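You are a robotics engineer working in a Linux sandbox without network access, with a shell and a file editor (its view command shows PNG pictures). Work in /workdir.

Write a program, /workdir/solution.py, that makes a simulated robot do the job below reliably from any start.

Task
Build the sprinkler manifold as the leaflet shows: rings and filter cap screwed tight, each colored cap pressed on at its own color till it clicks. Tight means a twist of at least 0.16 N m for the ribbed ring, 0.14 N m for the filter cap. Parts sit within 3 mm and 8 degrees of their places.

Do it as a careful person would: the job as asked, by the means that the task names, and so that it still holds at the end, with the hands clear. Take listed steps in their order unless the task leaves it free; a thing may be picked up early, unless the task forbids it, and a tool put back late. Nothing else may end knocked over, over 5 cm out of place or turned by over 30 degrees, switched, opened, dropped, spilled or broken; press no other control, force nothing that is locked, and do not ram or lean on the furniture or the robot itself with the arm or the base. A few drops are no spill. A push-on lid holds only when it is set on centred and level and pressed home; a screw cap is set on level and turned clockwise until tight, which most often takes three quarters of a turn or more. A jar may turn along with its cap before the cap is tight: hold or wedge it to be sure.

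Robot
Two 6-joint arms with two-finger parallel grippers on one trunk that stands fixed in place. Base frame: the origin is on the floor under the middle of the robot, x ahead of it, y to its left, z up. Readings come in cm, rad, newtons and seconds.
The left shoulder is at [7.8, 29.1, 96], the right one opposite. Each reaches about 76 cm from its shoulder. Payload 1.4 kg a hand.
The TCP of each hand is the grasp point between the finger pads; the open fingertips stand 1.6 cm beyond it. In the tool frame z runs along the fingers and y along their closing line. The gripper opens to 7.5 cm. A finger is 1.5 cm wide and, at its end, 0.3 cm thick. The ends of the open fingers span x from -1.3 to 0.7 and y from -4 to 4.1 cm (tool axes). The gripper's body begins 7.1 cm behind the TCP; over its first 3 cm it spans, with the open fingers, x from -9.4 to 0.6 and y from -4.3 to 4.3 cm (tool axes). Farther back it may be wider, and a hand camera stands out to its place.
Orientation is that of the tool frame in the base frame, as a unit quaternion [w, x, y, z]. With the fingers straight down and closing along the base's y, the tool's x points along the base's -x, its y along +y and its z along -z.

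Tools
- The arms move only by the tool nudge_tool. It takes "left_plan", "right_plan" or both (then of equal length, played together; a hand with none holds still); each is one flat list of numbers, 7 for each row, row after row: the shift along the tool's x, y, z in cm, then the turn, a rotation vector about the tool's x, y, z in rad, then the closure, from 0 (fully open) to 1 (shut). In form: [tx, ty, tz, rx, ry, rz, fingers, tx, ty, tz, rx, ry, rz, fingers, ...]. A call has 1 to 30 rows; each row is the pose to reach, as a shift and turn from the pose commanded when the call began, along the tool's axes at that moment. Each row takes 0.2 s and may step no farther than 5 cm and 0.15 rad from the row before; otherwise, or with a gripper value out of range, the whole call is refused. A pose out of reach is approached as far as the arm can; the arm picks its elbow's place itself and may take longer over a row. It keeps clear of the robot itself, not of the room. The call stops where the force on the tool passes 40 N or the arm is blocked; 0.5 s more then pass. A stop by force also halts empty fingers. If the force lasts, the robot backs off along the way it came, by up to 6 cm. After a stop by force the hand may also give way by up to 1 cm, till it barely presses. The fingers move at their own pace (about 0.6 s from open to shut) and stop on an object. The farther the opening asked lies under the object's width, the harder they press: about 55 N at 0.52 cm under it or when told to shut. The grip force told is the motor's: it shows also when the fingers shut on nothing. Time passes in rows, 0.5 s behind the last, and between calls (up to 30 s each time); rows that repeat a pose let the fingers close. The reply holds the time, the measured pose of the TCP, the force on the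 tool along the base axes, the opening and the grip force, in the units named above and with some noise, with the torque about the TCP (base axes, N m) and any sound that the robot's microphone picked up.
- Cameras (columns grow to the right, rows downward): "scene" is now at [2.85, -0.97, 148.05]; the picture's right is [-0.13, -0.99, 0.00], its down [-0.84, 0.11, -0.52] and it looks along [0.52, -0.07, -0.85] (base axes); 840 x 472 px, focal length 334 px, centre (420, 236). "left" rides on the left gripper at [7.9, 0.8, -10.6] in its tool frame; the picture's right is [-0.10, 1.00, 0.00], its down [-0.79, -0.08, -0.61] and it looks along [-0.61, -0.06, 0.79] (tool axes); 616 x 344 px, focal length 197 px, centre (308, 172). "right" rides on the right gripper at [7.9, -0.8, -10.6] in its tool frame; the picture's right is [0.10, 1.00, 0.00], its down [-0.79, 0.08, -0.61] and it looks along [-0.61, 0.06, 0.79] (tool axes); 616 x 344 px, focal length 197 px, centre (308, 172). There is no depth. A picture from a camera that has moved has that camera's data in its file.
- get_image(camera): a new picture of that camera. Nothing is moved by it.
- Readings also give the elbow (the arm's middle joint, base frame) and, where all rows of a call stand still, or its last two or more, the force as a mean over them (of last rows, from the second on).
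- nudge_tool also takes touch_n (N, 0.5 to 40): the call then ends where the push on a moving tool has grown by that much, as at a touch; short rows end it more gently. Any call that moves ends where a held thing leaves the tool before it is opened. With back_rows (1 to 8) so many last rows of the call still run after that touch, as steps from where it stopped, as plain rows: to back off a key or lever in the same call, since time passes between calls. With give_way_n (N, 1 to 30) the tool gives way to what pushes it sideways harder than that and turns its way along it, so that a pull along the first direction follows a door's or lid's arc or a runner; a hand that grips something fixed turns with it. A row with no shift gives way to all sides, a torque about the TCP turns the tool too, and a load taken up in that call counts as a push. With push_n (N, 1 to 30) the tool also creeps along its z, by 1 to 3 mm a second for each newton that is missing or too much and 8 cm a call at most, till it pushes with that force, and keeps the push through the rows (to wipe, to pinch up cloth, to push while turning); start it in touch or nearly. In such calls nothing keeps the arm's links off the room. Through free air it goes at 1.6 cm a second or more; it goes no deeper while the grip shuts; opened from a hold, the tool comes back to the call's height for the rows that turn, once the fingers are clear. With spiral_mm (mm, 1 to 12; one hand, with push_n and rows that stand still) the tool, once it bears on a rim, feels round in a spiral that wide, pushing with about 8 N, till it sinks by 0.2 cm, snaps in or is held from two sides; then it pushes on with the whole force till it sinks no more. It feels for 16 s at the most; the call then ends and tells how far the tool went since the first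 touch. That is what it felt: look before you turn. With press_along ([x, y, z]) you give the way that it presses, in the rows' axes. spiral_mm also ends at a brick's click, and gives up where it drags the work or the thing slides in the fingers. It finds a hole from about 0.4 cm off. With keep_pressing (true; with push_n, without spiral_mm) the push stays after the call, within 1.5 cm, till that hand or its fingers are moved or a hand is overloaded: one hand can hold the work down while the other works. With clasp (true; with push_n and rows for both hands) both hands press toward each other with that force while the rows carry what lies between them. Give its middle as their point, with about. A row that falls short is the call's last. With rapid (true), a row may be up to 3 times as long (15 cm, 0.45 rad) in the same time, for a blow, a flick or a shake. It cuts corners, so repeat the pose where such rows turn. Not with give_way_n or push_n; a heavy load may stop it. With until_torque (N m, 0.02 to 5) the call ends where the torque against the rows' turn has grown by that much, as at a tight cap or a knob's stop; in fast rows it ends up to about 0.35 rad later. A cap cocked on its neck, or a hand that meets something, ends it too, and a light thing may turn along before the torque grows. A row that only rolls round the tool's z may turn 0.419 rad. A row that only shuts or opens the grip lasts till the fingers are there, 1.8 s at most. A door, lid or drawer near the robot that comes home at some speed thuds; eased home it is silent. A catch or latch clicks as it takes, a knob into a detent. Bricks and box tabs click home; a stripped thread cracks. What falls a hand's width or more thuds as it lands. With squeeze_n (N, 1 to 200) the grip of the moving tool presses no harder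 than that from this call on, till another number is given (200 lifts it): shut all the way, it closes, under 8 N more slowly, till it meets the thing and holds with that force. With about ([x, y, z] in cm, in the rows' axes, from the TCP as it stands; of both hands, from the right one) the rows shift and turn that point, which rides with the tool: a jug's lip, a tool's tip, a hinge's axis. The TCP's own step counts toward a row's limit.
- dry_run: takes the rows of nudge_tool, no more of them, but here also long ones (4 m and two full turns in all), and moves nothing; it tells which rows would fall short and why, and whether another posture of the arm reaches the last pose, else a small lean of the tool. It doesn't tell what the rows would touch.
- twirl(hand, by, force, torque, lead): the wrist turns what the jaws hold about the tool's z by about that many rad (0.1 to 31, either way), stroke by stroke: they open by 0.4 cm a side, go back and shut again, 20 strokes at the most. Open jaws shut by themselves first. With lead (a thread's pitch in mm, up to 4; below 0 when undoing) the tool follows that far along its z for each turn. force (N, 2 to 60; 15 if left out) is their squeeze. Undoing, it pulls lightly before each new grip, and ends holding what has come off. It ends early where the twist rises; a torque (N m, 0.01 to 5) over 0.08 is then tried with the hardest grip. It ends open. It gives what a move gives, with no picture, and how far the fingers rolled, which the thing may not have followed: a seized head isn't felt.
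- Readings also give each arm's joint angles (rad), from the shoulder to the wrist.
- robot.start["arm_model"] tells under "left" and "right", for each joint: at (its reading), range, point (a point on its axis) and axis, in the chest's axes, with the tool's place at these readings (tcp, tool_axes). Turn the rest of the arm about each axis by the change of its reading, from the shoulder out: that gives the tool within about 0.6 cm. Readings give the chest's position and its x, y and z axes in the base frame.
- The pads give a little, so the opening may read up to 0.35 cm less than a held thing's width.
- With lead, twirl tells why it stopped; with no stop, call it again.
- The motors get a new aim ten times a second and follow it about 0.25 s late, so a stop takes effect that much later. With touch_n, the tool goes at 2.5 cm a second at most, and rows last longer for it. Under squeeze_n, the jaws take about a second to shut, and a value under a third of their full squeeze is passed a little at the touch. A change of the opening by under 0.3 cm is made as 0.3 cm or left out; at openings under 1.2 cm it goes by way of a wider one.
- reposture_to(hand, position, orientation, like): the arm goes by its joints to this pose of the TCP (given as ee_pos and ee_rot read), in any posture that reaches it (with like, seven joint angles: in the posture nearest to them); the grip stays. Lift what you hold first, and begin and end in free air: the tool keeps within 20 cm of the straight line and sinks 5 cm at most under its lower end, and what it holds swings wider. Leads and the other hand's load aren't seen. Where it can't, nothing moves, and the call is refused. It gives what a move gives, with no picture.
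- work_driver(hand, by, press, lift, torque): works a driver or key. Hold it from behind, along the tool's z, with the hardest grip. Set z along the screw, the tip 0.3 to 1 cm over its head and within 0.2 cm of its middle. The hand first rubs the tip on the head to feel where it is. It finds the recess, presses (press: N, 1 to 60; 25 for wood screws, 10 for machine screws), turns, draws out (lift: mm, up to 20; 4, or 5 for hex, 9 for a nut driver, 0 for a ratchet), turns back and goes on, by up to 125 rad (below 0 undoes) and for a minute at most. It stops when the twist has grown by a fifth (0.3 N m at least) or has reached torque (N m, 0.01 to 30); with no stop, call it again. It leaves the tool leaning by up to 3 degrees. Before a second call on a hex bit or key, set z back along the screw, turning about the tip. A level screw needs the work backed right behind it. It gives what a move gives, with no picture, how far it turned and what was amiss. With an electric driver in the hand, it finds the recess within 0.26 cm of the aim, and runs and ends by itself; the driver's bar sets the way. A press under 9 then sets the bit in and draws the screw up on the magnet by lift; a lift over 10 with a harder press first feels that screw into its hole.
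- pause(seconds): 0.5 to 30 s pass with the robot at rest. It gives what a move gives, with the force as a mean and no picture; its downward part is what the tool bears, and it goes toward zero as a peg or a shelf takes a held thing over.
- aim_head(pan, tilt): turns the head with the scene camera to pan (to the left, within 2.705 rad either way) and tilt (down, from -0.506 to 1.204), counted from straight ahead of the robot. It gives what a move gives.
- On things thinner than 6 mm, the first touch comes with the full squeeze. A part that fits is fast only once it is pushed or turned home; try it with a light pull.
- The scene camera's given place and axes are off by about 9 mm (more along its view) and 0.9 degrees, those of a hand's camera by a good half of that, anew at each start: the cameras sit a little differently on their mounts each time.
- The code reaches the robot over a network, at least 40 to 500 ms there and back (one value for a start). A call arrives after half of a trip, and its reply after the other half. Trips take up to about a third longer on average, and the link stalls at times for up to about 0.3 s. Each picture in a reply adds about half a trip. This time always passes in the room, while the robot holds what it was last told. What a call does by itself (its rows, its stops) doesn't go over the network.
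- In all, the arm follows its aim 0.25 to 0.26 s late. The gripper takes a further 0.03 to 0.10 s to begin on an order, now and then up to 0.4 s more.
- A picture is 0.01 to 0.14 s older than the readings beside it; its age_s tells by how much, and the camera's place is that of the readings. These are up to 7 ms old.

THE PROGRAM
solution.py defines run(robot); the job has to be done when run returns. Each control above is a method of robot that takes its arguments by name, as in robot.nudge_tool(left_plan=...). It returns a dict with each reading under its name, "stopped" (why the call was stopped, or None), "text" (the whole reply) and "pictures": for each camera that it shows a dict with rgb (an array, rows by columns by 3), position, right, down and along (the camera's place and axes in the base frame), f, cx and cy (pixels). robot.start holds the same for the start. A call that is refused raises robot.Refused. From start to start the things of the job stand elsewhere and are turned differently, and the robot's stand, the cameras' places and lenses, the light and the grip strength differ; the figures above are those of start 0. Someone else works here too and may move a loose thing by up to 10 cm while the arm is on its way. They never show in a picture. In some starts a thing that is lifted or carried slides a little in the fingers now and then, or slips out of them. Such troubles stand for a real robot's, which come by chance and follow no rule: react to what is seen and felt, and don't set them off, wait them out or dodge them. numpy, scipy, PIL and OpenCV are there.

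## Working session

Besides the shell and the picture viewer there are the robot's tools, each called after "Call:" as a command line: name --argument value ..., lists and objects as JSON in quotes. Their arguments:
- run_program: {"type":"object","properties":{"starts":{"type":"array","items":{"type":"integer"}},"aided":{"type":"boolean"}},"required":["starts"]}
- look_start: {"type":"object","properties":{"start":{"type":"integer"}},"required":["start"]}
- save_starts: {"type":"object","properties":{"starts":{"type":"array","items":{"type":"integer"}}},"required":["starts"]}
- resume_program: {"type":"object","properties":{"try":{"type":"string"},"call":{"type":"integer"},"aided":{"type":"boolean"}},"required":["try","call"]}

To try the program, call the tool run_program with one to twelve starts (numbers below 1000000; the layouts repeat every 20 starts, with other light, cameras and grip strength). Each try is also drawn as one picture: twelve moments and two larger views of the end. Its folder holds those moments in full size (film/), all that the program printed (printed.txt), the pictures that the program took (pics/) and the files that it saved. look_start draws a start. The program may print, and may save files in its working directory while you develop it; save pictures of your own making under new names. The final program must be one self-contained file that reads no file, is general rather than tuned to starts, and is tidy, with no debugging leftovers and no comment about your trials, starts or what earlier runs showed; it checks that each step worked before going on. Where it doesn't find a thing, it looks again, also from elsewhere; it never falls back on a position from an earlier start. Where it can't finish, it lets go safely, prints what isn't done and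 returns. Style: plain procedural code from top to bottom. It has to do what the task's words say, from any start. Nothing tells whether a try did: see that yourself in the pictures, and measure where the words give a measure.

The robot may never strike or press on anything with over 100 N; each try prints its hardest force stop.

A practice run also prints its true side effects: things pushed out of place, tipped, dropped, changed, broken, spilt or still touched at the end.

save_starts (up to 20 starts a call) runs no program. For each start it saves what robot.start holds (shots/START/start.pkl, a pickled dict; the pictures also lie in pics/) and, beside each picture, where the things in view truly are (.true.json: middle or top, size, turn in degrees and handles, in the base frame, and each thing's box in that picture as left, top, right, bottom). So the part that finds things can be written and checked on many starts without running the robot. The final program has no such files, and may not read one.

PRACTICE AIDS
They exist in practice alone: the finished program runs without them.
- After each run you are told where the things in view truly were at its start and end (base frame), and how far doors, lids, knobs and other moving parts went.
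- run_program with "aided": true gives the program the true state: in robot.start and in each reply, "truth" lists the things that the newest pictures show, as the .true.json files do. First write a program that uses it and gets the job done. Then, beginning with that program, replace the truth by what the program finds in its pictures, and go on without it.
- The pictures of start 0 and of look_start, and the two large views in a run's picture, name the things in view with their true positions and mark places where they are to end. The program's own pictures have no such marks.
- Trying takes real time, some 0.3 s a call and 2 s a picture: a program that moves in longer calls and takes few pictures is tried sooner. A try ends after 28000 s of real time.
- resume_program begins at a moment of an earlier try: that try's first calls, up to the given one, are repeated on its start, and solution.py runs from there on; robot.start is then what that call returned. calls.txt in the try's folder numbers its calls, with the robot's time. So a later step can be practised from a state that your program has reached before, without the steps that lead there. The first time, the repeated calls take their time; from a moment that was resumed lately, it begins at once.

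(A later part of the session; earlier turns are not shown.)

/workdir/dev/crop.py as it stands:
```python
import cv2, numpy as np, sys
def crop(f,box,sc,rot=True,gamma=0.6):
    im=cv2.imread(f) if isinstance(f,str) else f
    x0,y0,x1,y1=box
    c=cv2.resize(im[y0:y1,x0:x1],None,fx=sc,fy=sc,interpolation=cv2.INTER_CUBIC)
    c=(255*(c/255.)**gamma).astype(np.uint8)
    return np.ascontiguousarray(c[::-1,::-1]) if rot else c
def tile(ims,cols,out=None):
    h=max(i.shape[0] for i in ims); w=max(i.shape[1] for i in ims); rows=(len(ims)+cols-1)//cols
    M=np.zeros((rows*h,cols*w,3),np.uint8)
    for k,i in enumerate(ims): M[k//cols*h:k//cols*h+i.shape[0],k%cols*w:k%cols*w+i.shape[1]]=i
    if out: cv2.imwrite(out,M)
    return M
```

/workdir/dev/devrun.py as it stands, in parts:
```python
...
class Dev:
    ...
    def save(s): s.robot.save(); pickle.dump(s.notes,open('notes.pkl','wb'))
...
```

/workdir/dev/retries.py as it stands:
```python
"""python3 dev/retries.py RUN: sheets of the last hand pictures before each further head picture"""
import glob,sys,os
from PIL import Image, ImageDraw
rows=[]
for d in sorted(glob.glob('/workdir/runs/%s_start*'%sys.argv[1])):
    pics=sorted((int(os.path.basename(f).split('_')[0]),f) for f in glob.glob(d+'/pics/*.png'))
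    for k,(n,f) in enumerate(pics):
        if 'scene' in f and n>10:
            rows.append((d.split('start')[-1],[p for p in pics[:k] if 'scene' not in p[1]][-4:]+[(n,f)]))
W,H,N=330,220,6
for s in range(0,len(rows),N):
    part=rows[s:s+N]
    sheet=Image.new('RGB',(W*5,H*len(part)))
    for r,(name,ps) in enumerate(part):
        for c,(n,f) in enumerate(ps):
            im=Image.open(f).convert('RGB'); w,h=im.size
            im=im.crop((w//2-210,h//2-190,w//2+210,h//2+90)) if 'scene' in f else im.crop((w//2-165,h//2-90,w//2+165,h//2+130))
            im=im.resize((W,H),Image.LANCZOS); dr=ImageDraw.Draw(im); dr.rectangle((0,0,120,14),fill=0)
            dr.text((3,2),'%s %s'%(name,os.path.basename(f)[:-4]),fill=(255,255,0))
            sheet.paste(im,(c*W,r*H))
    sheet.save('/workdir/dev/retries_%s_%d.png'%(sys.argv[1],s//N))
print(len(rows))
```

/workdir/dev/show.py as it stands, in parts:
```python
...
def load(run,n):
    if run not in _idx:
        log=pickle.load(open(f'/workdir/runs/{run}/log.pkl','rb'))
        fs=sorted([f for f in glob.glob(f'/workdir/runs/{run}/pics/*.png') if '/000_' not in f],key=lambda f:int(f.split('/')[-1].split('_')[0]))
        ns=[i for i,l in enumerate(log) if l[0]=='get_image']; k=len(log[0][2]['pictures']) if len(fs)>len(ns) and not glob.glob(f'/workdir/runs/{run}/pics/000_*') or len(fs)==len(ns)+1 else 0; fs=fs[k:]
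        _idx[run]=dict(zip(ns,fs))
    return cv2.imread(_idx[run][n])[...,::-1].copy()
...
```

```bash
cd /workdir && cmp solution.py keep/solution_060.py && cmp solution.py runs/060_start718/solution.py && echo same && for d in runs/060_start*; do echo "${d: -3}: $(ls $d/pics | grep scene | grep png | sed 's/_scene.png//g' | sort -n | tail -n +3 | tr '\n' ' ')"; done; python3 dev/retries.py 060
python3 - <<'E'
import glob
from PIL import Image, ImageDraw
ds=sorted(glob.glob('/workdir/runs/060_start*'))
W,H=400,232
sheet=Image.new('RGB',(W*4,H*3))
for k,d in enumerate(ds):
    im=Image.open(sorted(glob.glob(d+'/film/*.png'))[-1]).convert('RGB'); w,h=im.size
    im=im.crop((int(w*.15),int(h*.05),int(w*.85),int(h*.75))).resize((W,H),Image.LANCZOS)
    ImageDraw.Draw(im).text((4,4),d[-3:],fill=(255,0,0)); sheet.paste(im,(k%4*W,k//4*H))
sheet.save('/workdir/dev/ends_060.png')
E
cd dev && python3 - <<'E' | cut -c1-250
from show import *
for d in ('058_start502','054_start414'):
    log=pickle.load(open(f'/workdir/runs/{d}/log.pkl','rb')); row=[]; on=False
    for name,k,r in log:
        if name=='get_image':
            if row: print(d,' '.join(row)); row=[]
            on=False; continue
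        h='left' if 'left_plan' in k else 'right'
        if 'until_torque' in k: on=True; row.append('|')
        if on and r[h+'_finger_force']>10: row.append('%.2f'%r[h+'_moment'][2])
E
```

```text
same
702: 1062 
703: 187 
705: 089 558 1022 
708: 094 
709: 052 194 208 394 987 
712: 509 551 587 623 943 953 
714: 164 512 1188 1210 1224 
716: 151 243 1126 
717: 520 966 
718: 521 829 
29
058_start502 | 0.01 -0.02 | 0.07 0.00 | 0.05 -0.03 | 0.06 0.00 | 0.08 0.01 | 0.25 0.14 | -0.15 0.38
058_start502 | 0.08 -0.02 | 0.06 0.02 | 0.06 0.04 | 0.02 -0.01 | 0.02 -0.05 | 0.08 -0.04 | 0.22 0.07 | -0.22 0.17 0.52
058_start502 | 0.07 0.00 | 0.10 -0.06 | 0.04 0.01 | 0.05 -0.04 | 0.05 -0.03 | 0.03 0.03 | -0.04 0.07 0.07 0.06 0.08 0.08 0.08 0.22 0.35
058_start502 | 0.08 -0.03 | 0.05 -0.03 | 0.01 0.00 | -0.01 0.02 | 0.06 0.04 | 0.00 0.02 | -0.11 0.07 0.22 0.39
054_start414 | 0.04 0.03 | 0.05 -0.05 | 0.06 -0.01 | 0.05 -0.01 | 0.05 0.05 | 0.09 -0.03 | 0.00 0.25 0.64
```

View /workdir/dev/ends_060.png

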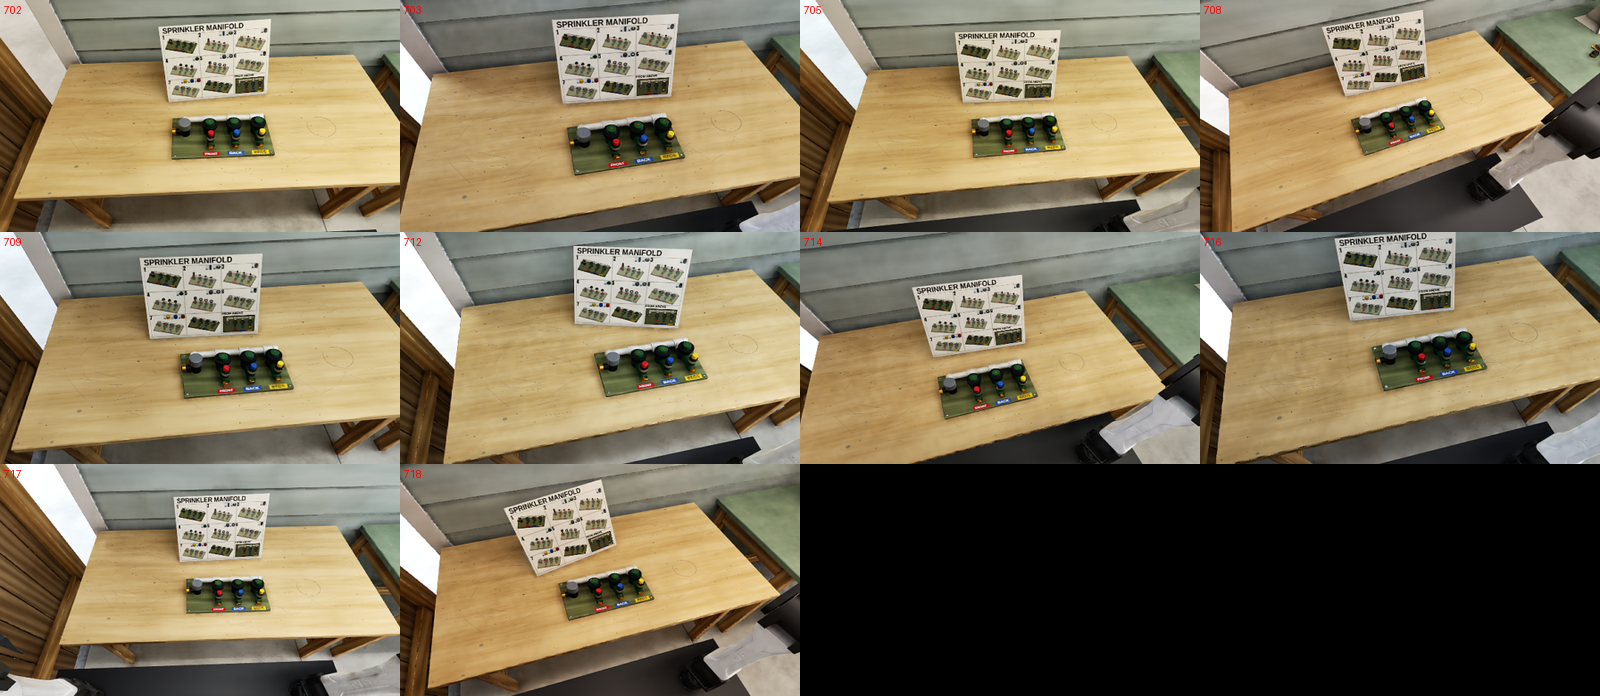

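```bash
cd /workdir; cmp solution.py keep/solution_060.py && echo identical; ls dev/retries_060_*; ls; wc -l solution.py
```

```text
identical
dev/retries_060_0.png
dev/retries_060_1.png
dev/retries_060_2.png
dev/retries_060_3.png
dev/retries_060_4.png
build.py
dev
exp
keep
mm.py
pics
release.py
runs
shots
solution.py
src
src_old1
src_old2
start0
1791 solution.py
```

View /workdir/dev/retries_060_0.png

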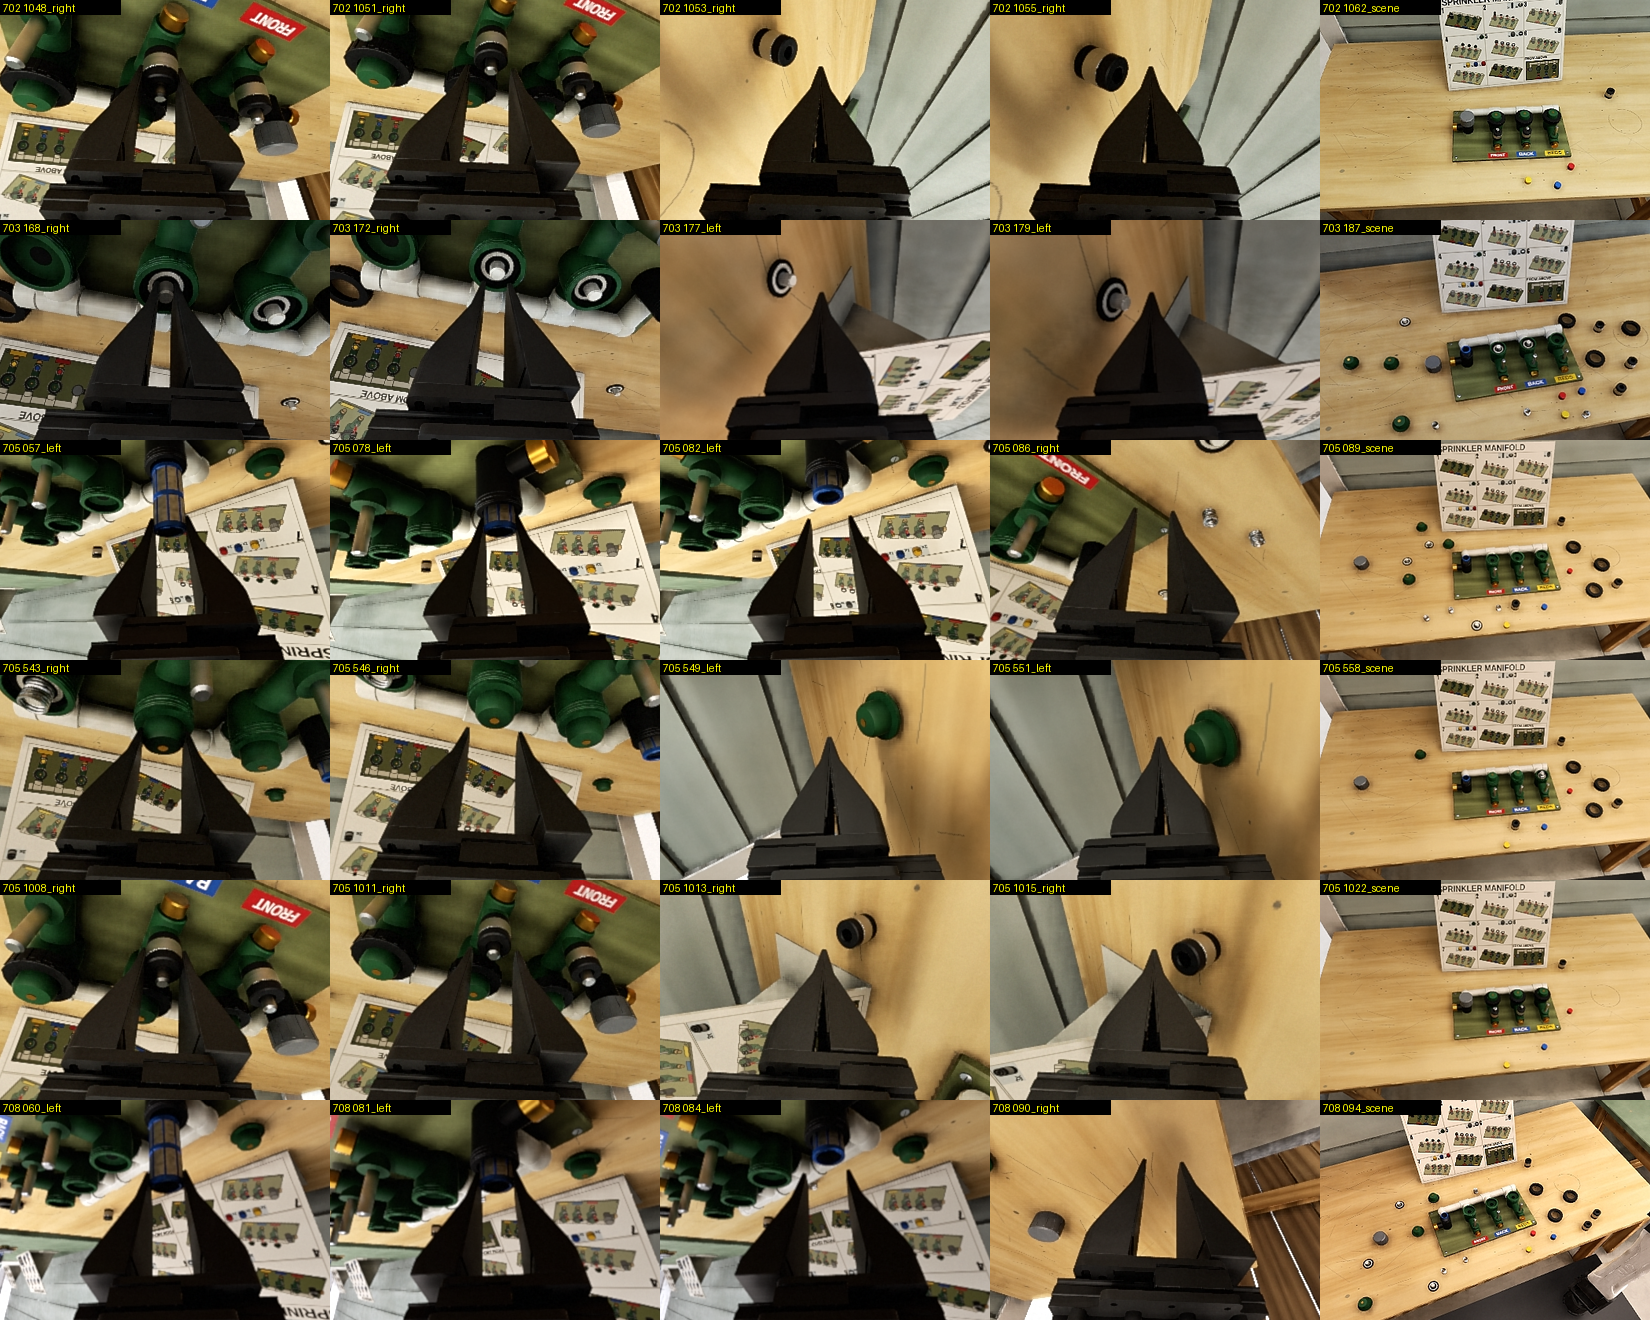

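View /workdir/dev/retries_060_1.png

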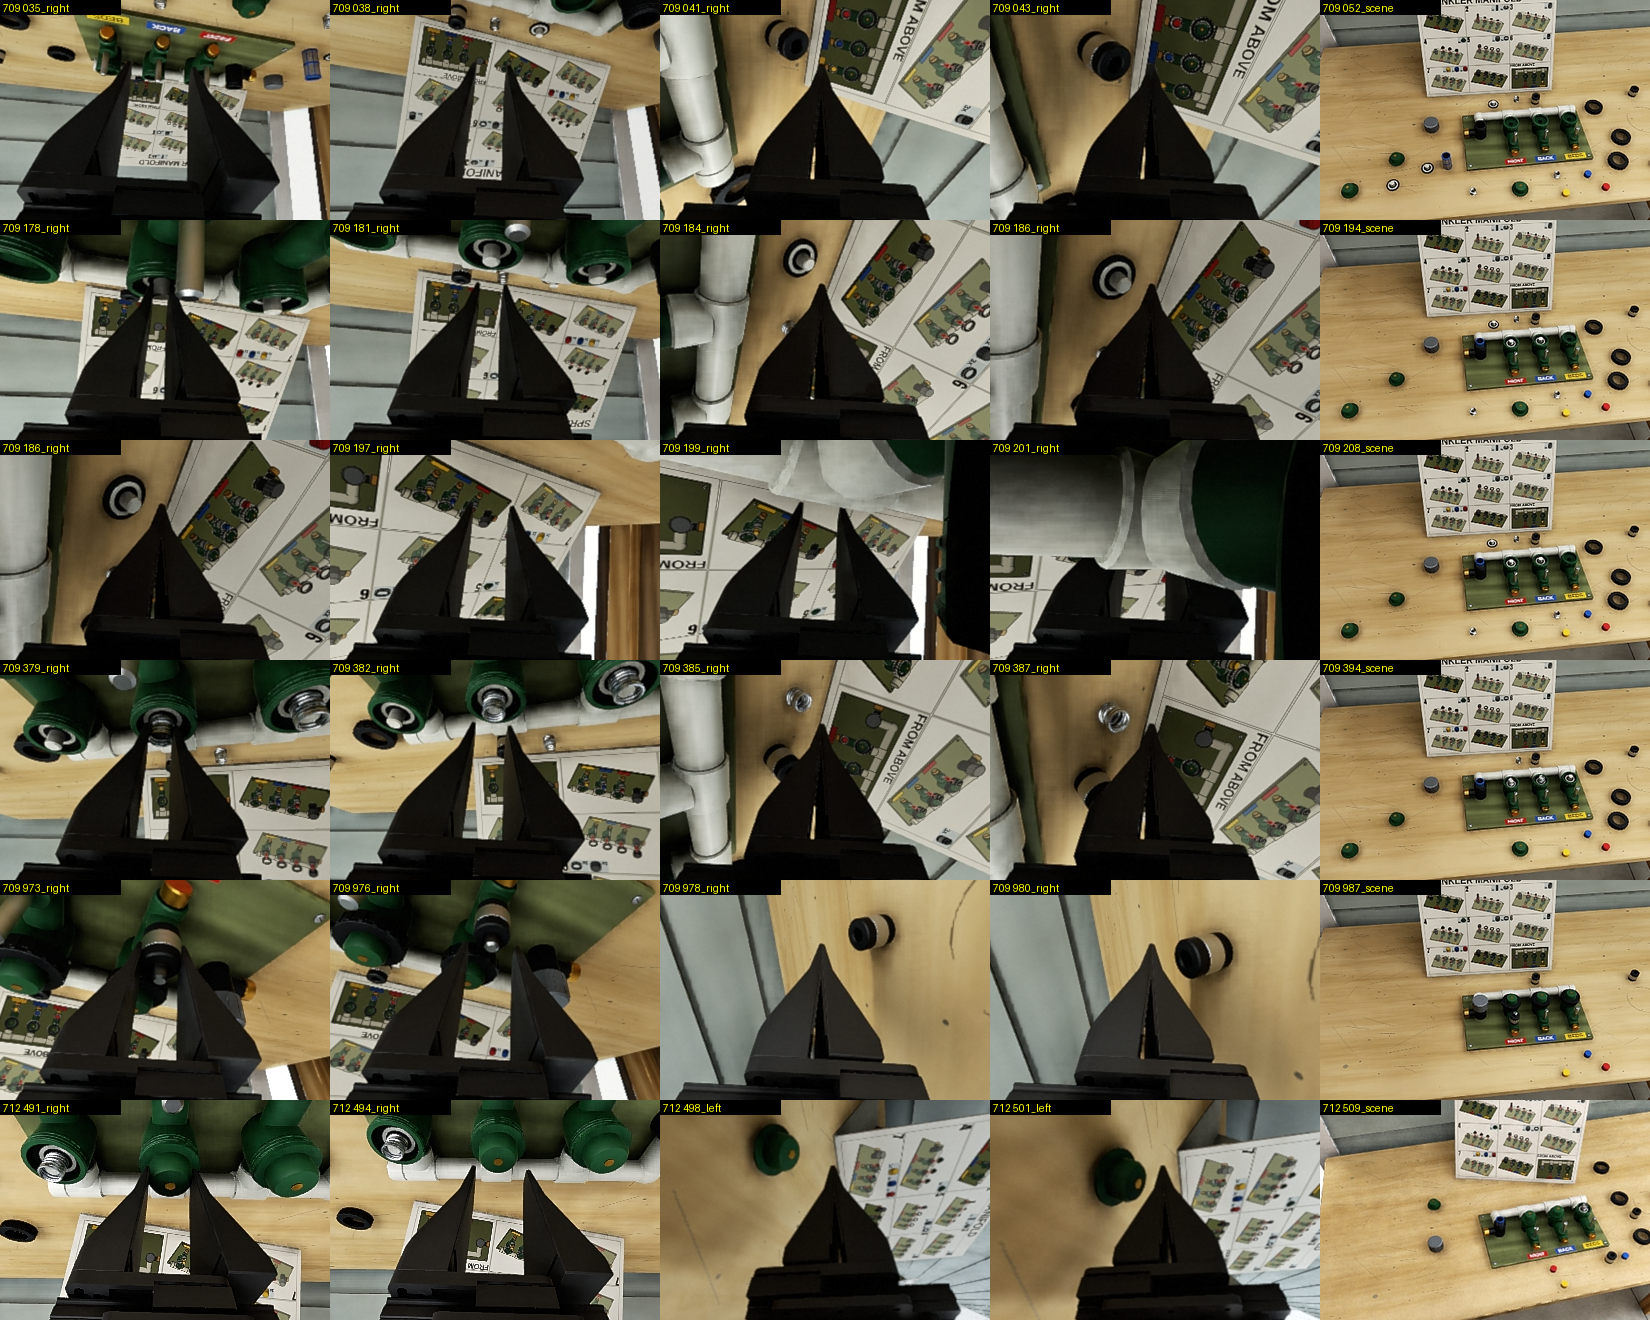

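View /workdir/dev/retries_060_2.png

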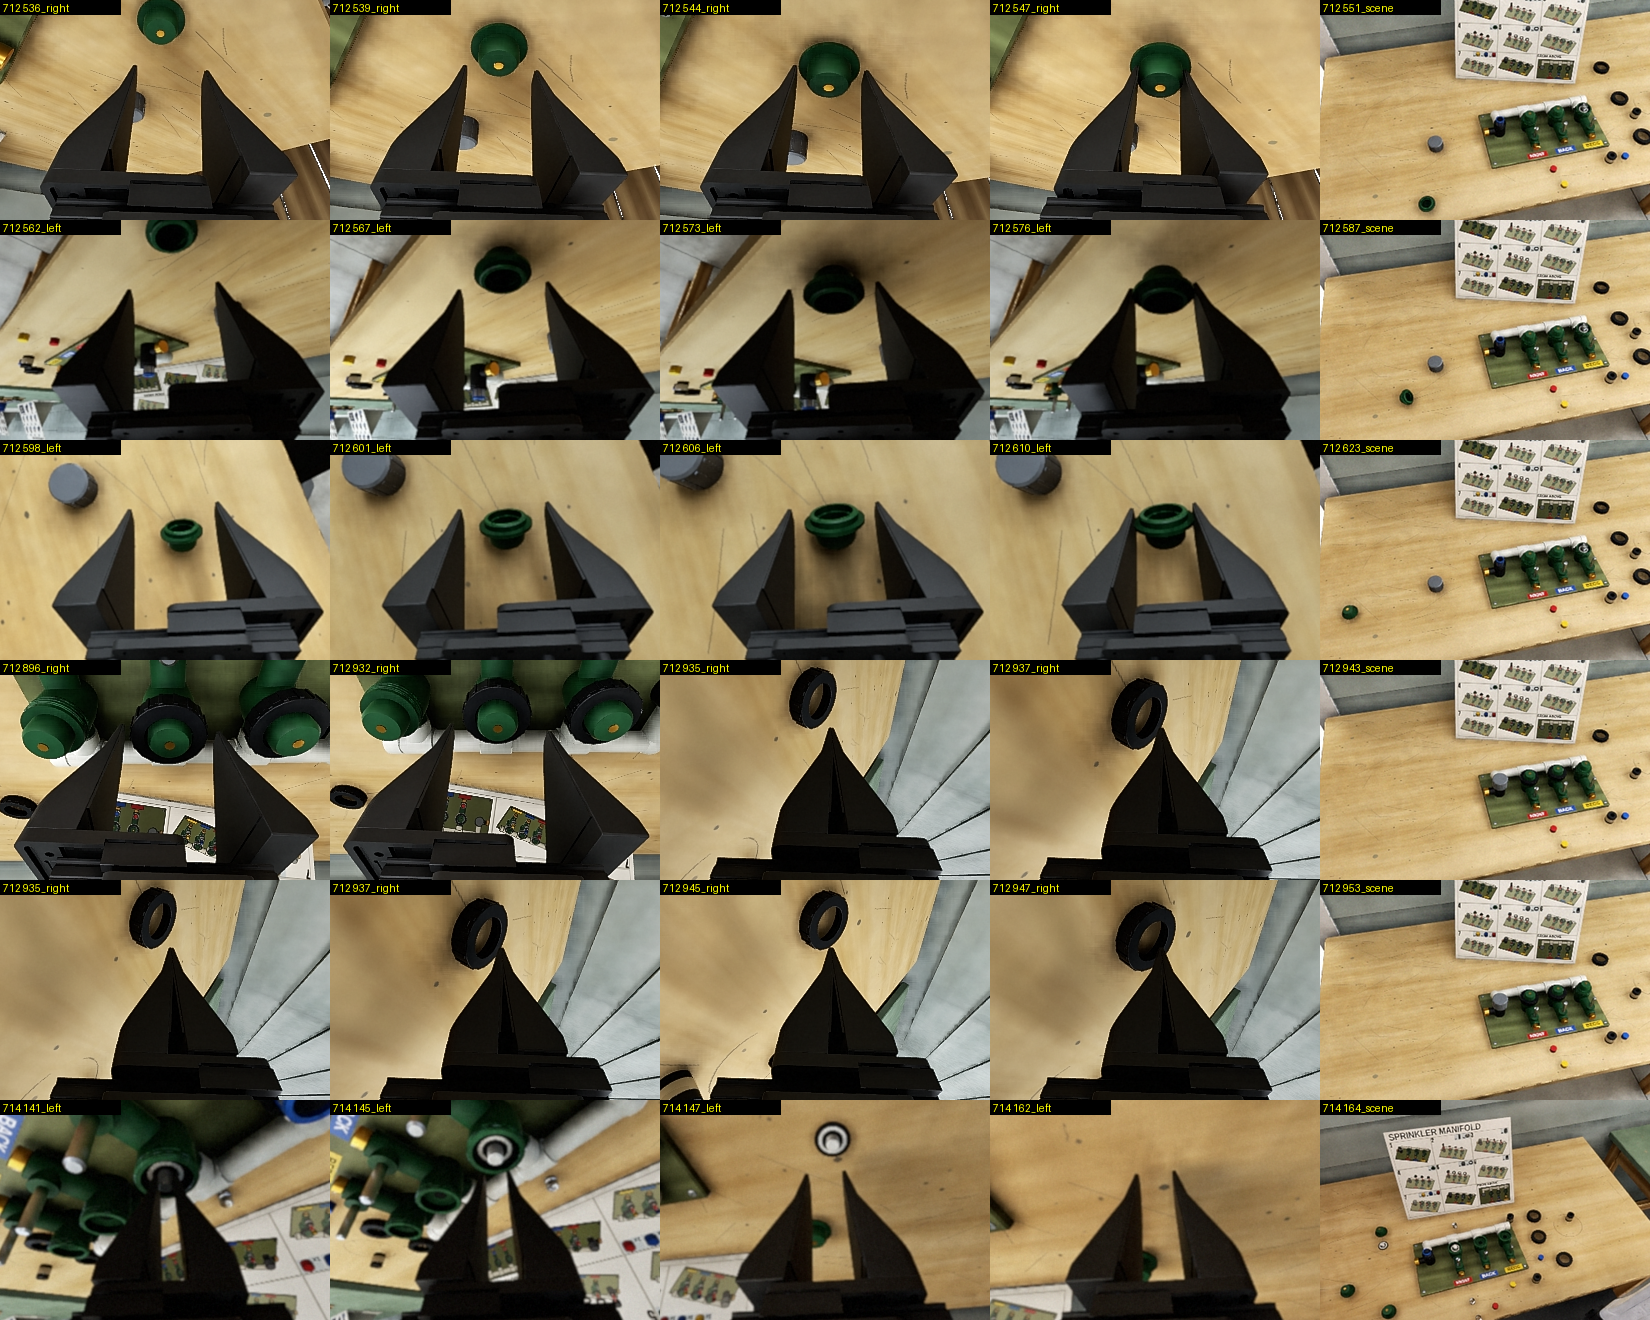

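View /workdir/dev/retries_060_3.png

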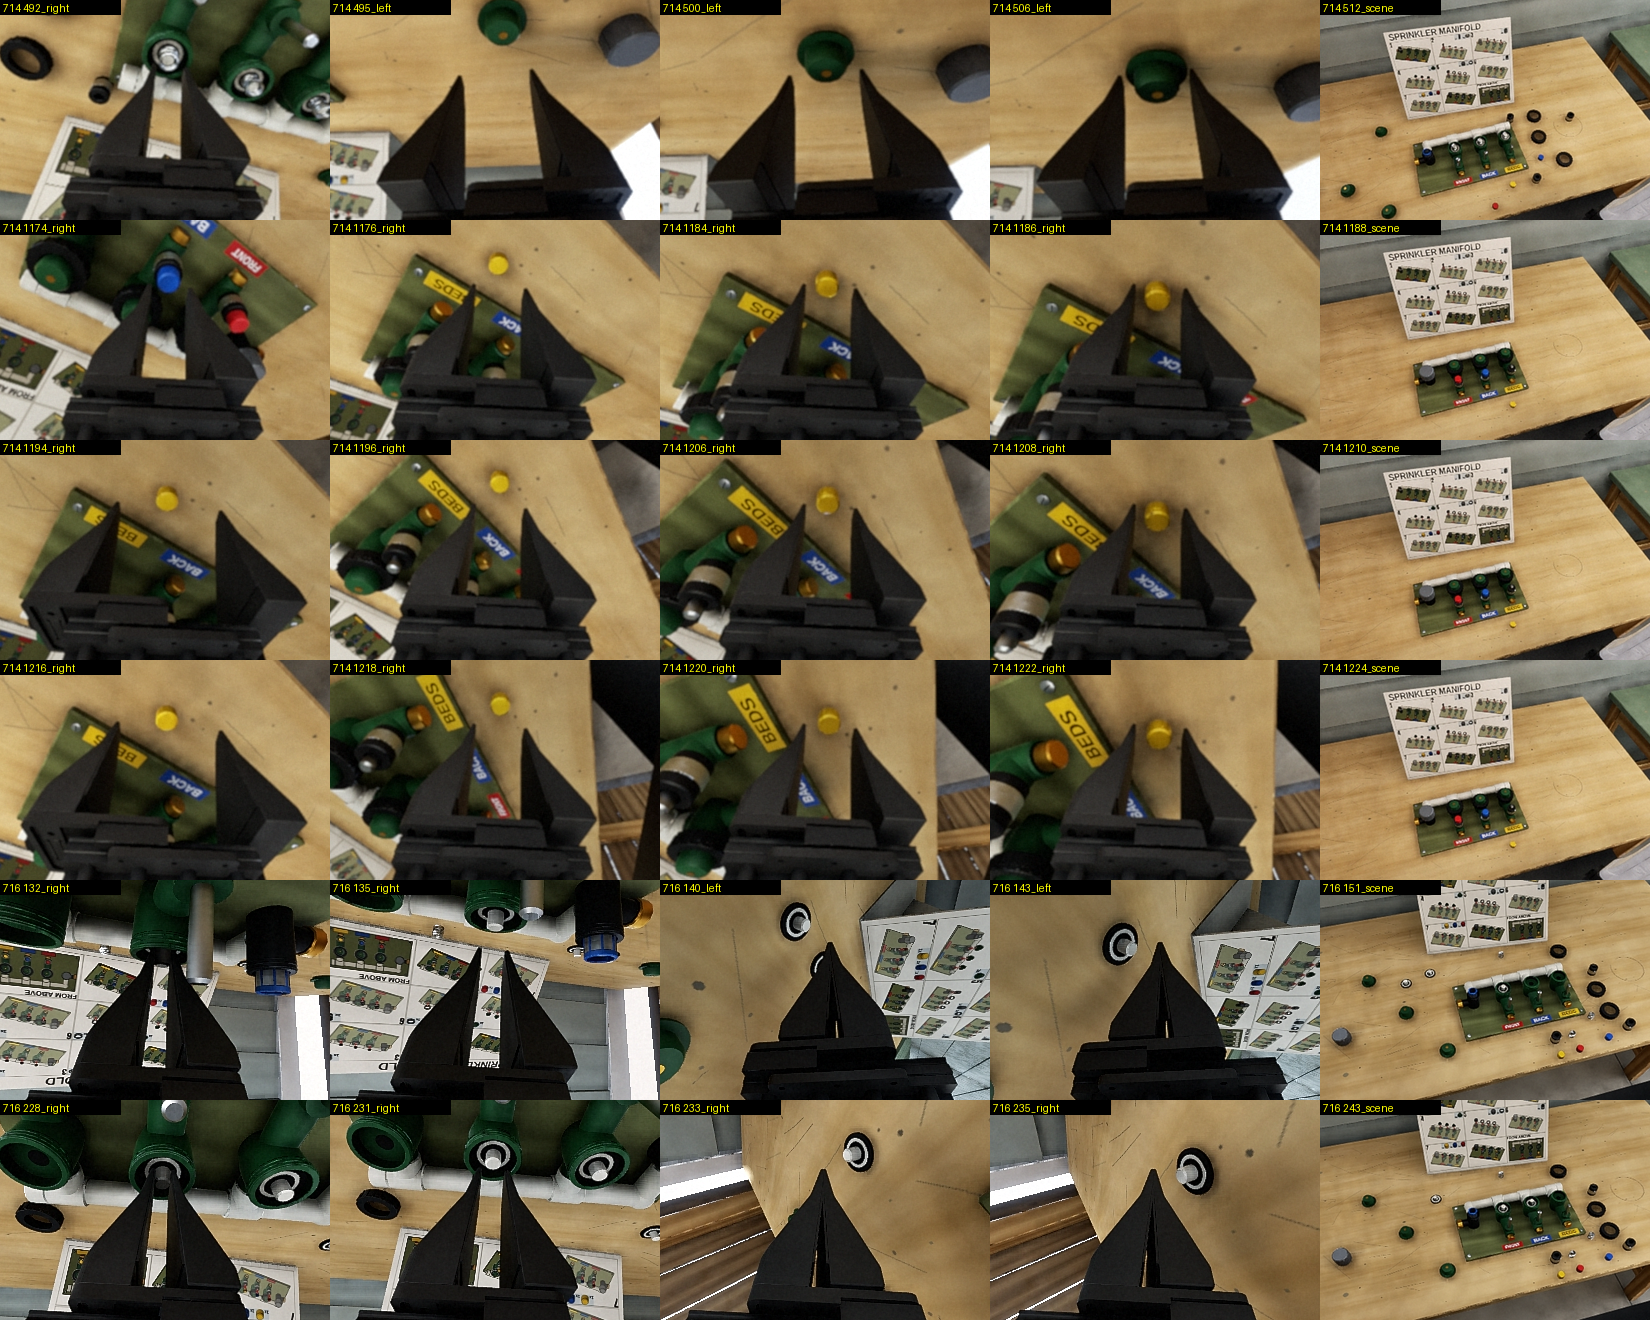

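View /workdir/dev/retries_060_4.png

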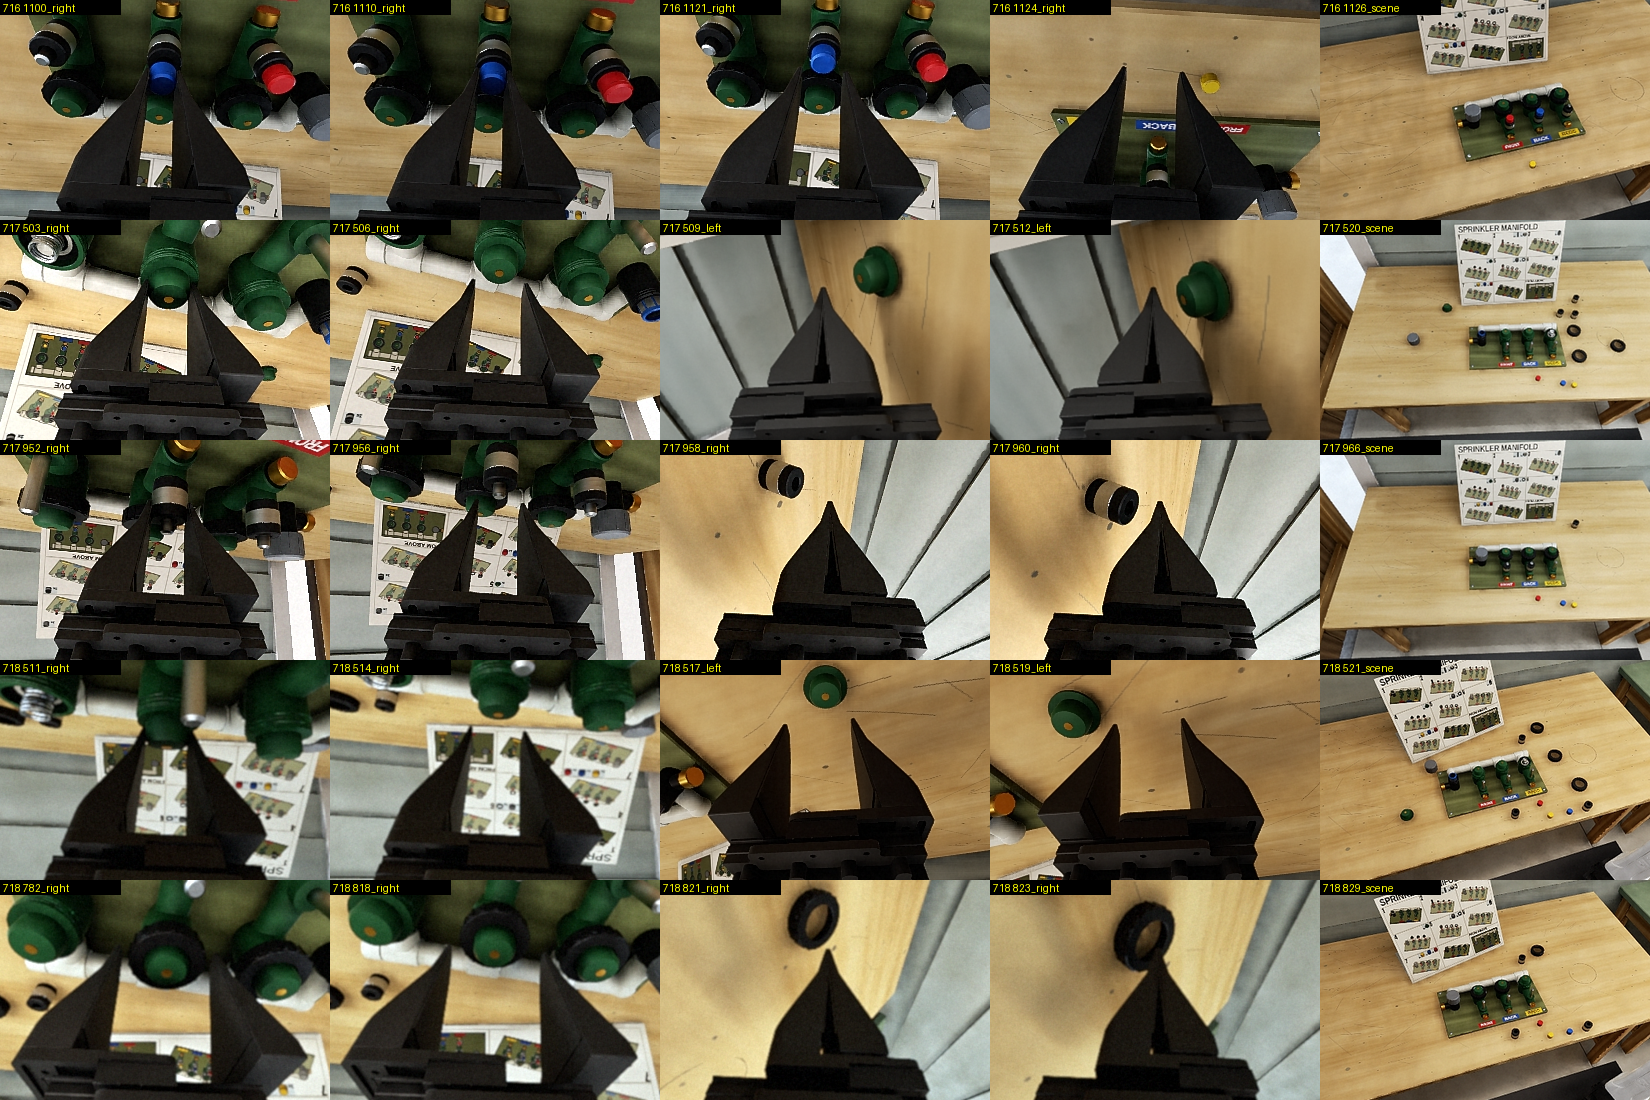

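```bash
cd /workdir; ls runs | tail -15; for d in runs/*060*; do echo "== $d"; ls $d | head -20; done
```

```text
059_start505
059_start514
059_start603
059_start608
059_start609
060_start702
060_start703
060_start705
060_start708
060_start709
060_start712
060_start714
060_start716
060_start717
060_start718
== runs/060_start702
calls.txt
film
film.png
pics
printed.txt
solution.py
== runs/060_start703
calls.txt
film
film.png
pics
printed.txt
solution.py
== runs/060_start705
calls.txt
film
film.png
pics
printed.txt
solution.py
== runs/060_start708
calls.txt
film
film.png
pics
printed.txt
solution.py
== runs/060_start709
calls.txt
film
film.png
pics
printed.txt
solution.py
== runs/060_start712
calls.txt
film
film.png
pics
printed.txt
solution.py
== runs/060_start714
calls.txt
film
film.png
pics
printed.txt
solution.py
== runs/060_start716
calls.txt
film
film.png
pics
printed.txt
solution.py
== runs/060_start717
calls.txt
film
film.png
pics
printed.txt
solution.py
== runs/060_start718
calls.txt
film
film.png
pics
printed.txt
solution.py
```

```bash
cd /workdir/runs; for d in 060_*; do echo "== $d: $(cat $d/printed.txt | tr '\n' '|' | cut -c1-300)"; cmp $d/solution.py ../solution.py; grep -n -i -E "thud|crack|slip|left the|leaves|blocked|40 N" $d/calls.txt | cut -c1-220 | head -8; done; echo; sed -n 545,553p 060_start712/calls.txt | cut -c1-260; echo; head -3 060_start712/calls.txt | cut -c1-260
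```

```text
== 060_start702: The manifold is built.|
== 060_start703: The manifold is built.|
== 060_start705: The manifold is built.|
== 060_start708: The manifold is built.|
== 060_start709: The manifold is built.|
== 060_start712: The manifold is built.|
== 060_start714: The manifold is built.|
== 060_start716: The manifold is built.|
== 060_start717: The manifold is built.|
== 060_start718: The manifold is built.|

545 1034.0 s nudge_tool
546 1035.5 s nudge_tool
547 1036.0 s get_image
548 1038.2 s nudge_tool
549 1039.7 s nudge_tool
550 1041.2 s nudge_tool
551 1042.8 s nudge_tool
552 1043.2 s get_image
553 1046.0 s nudge_tool

1 4.8 s nudge_tool
2 5.9 s reposture_to
3 9.9 s nudge_tool
```

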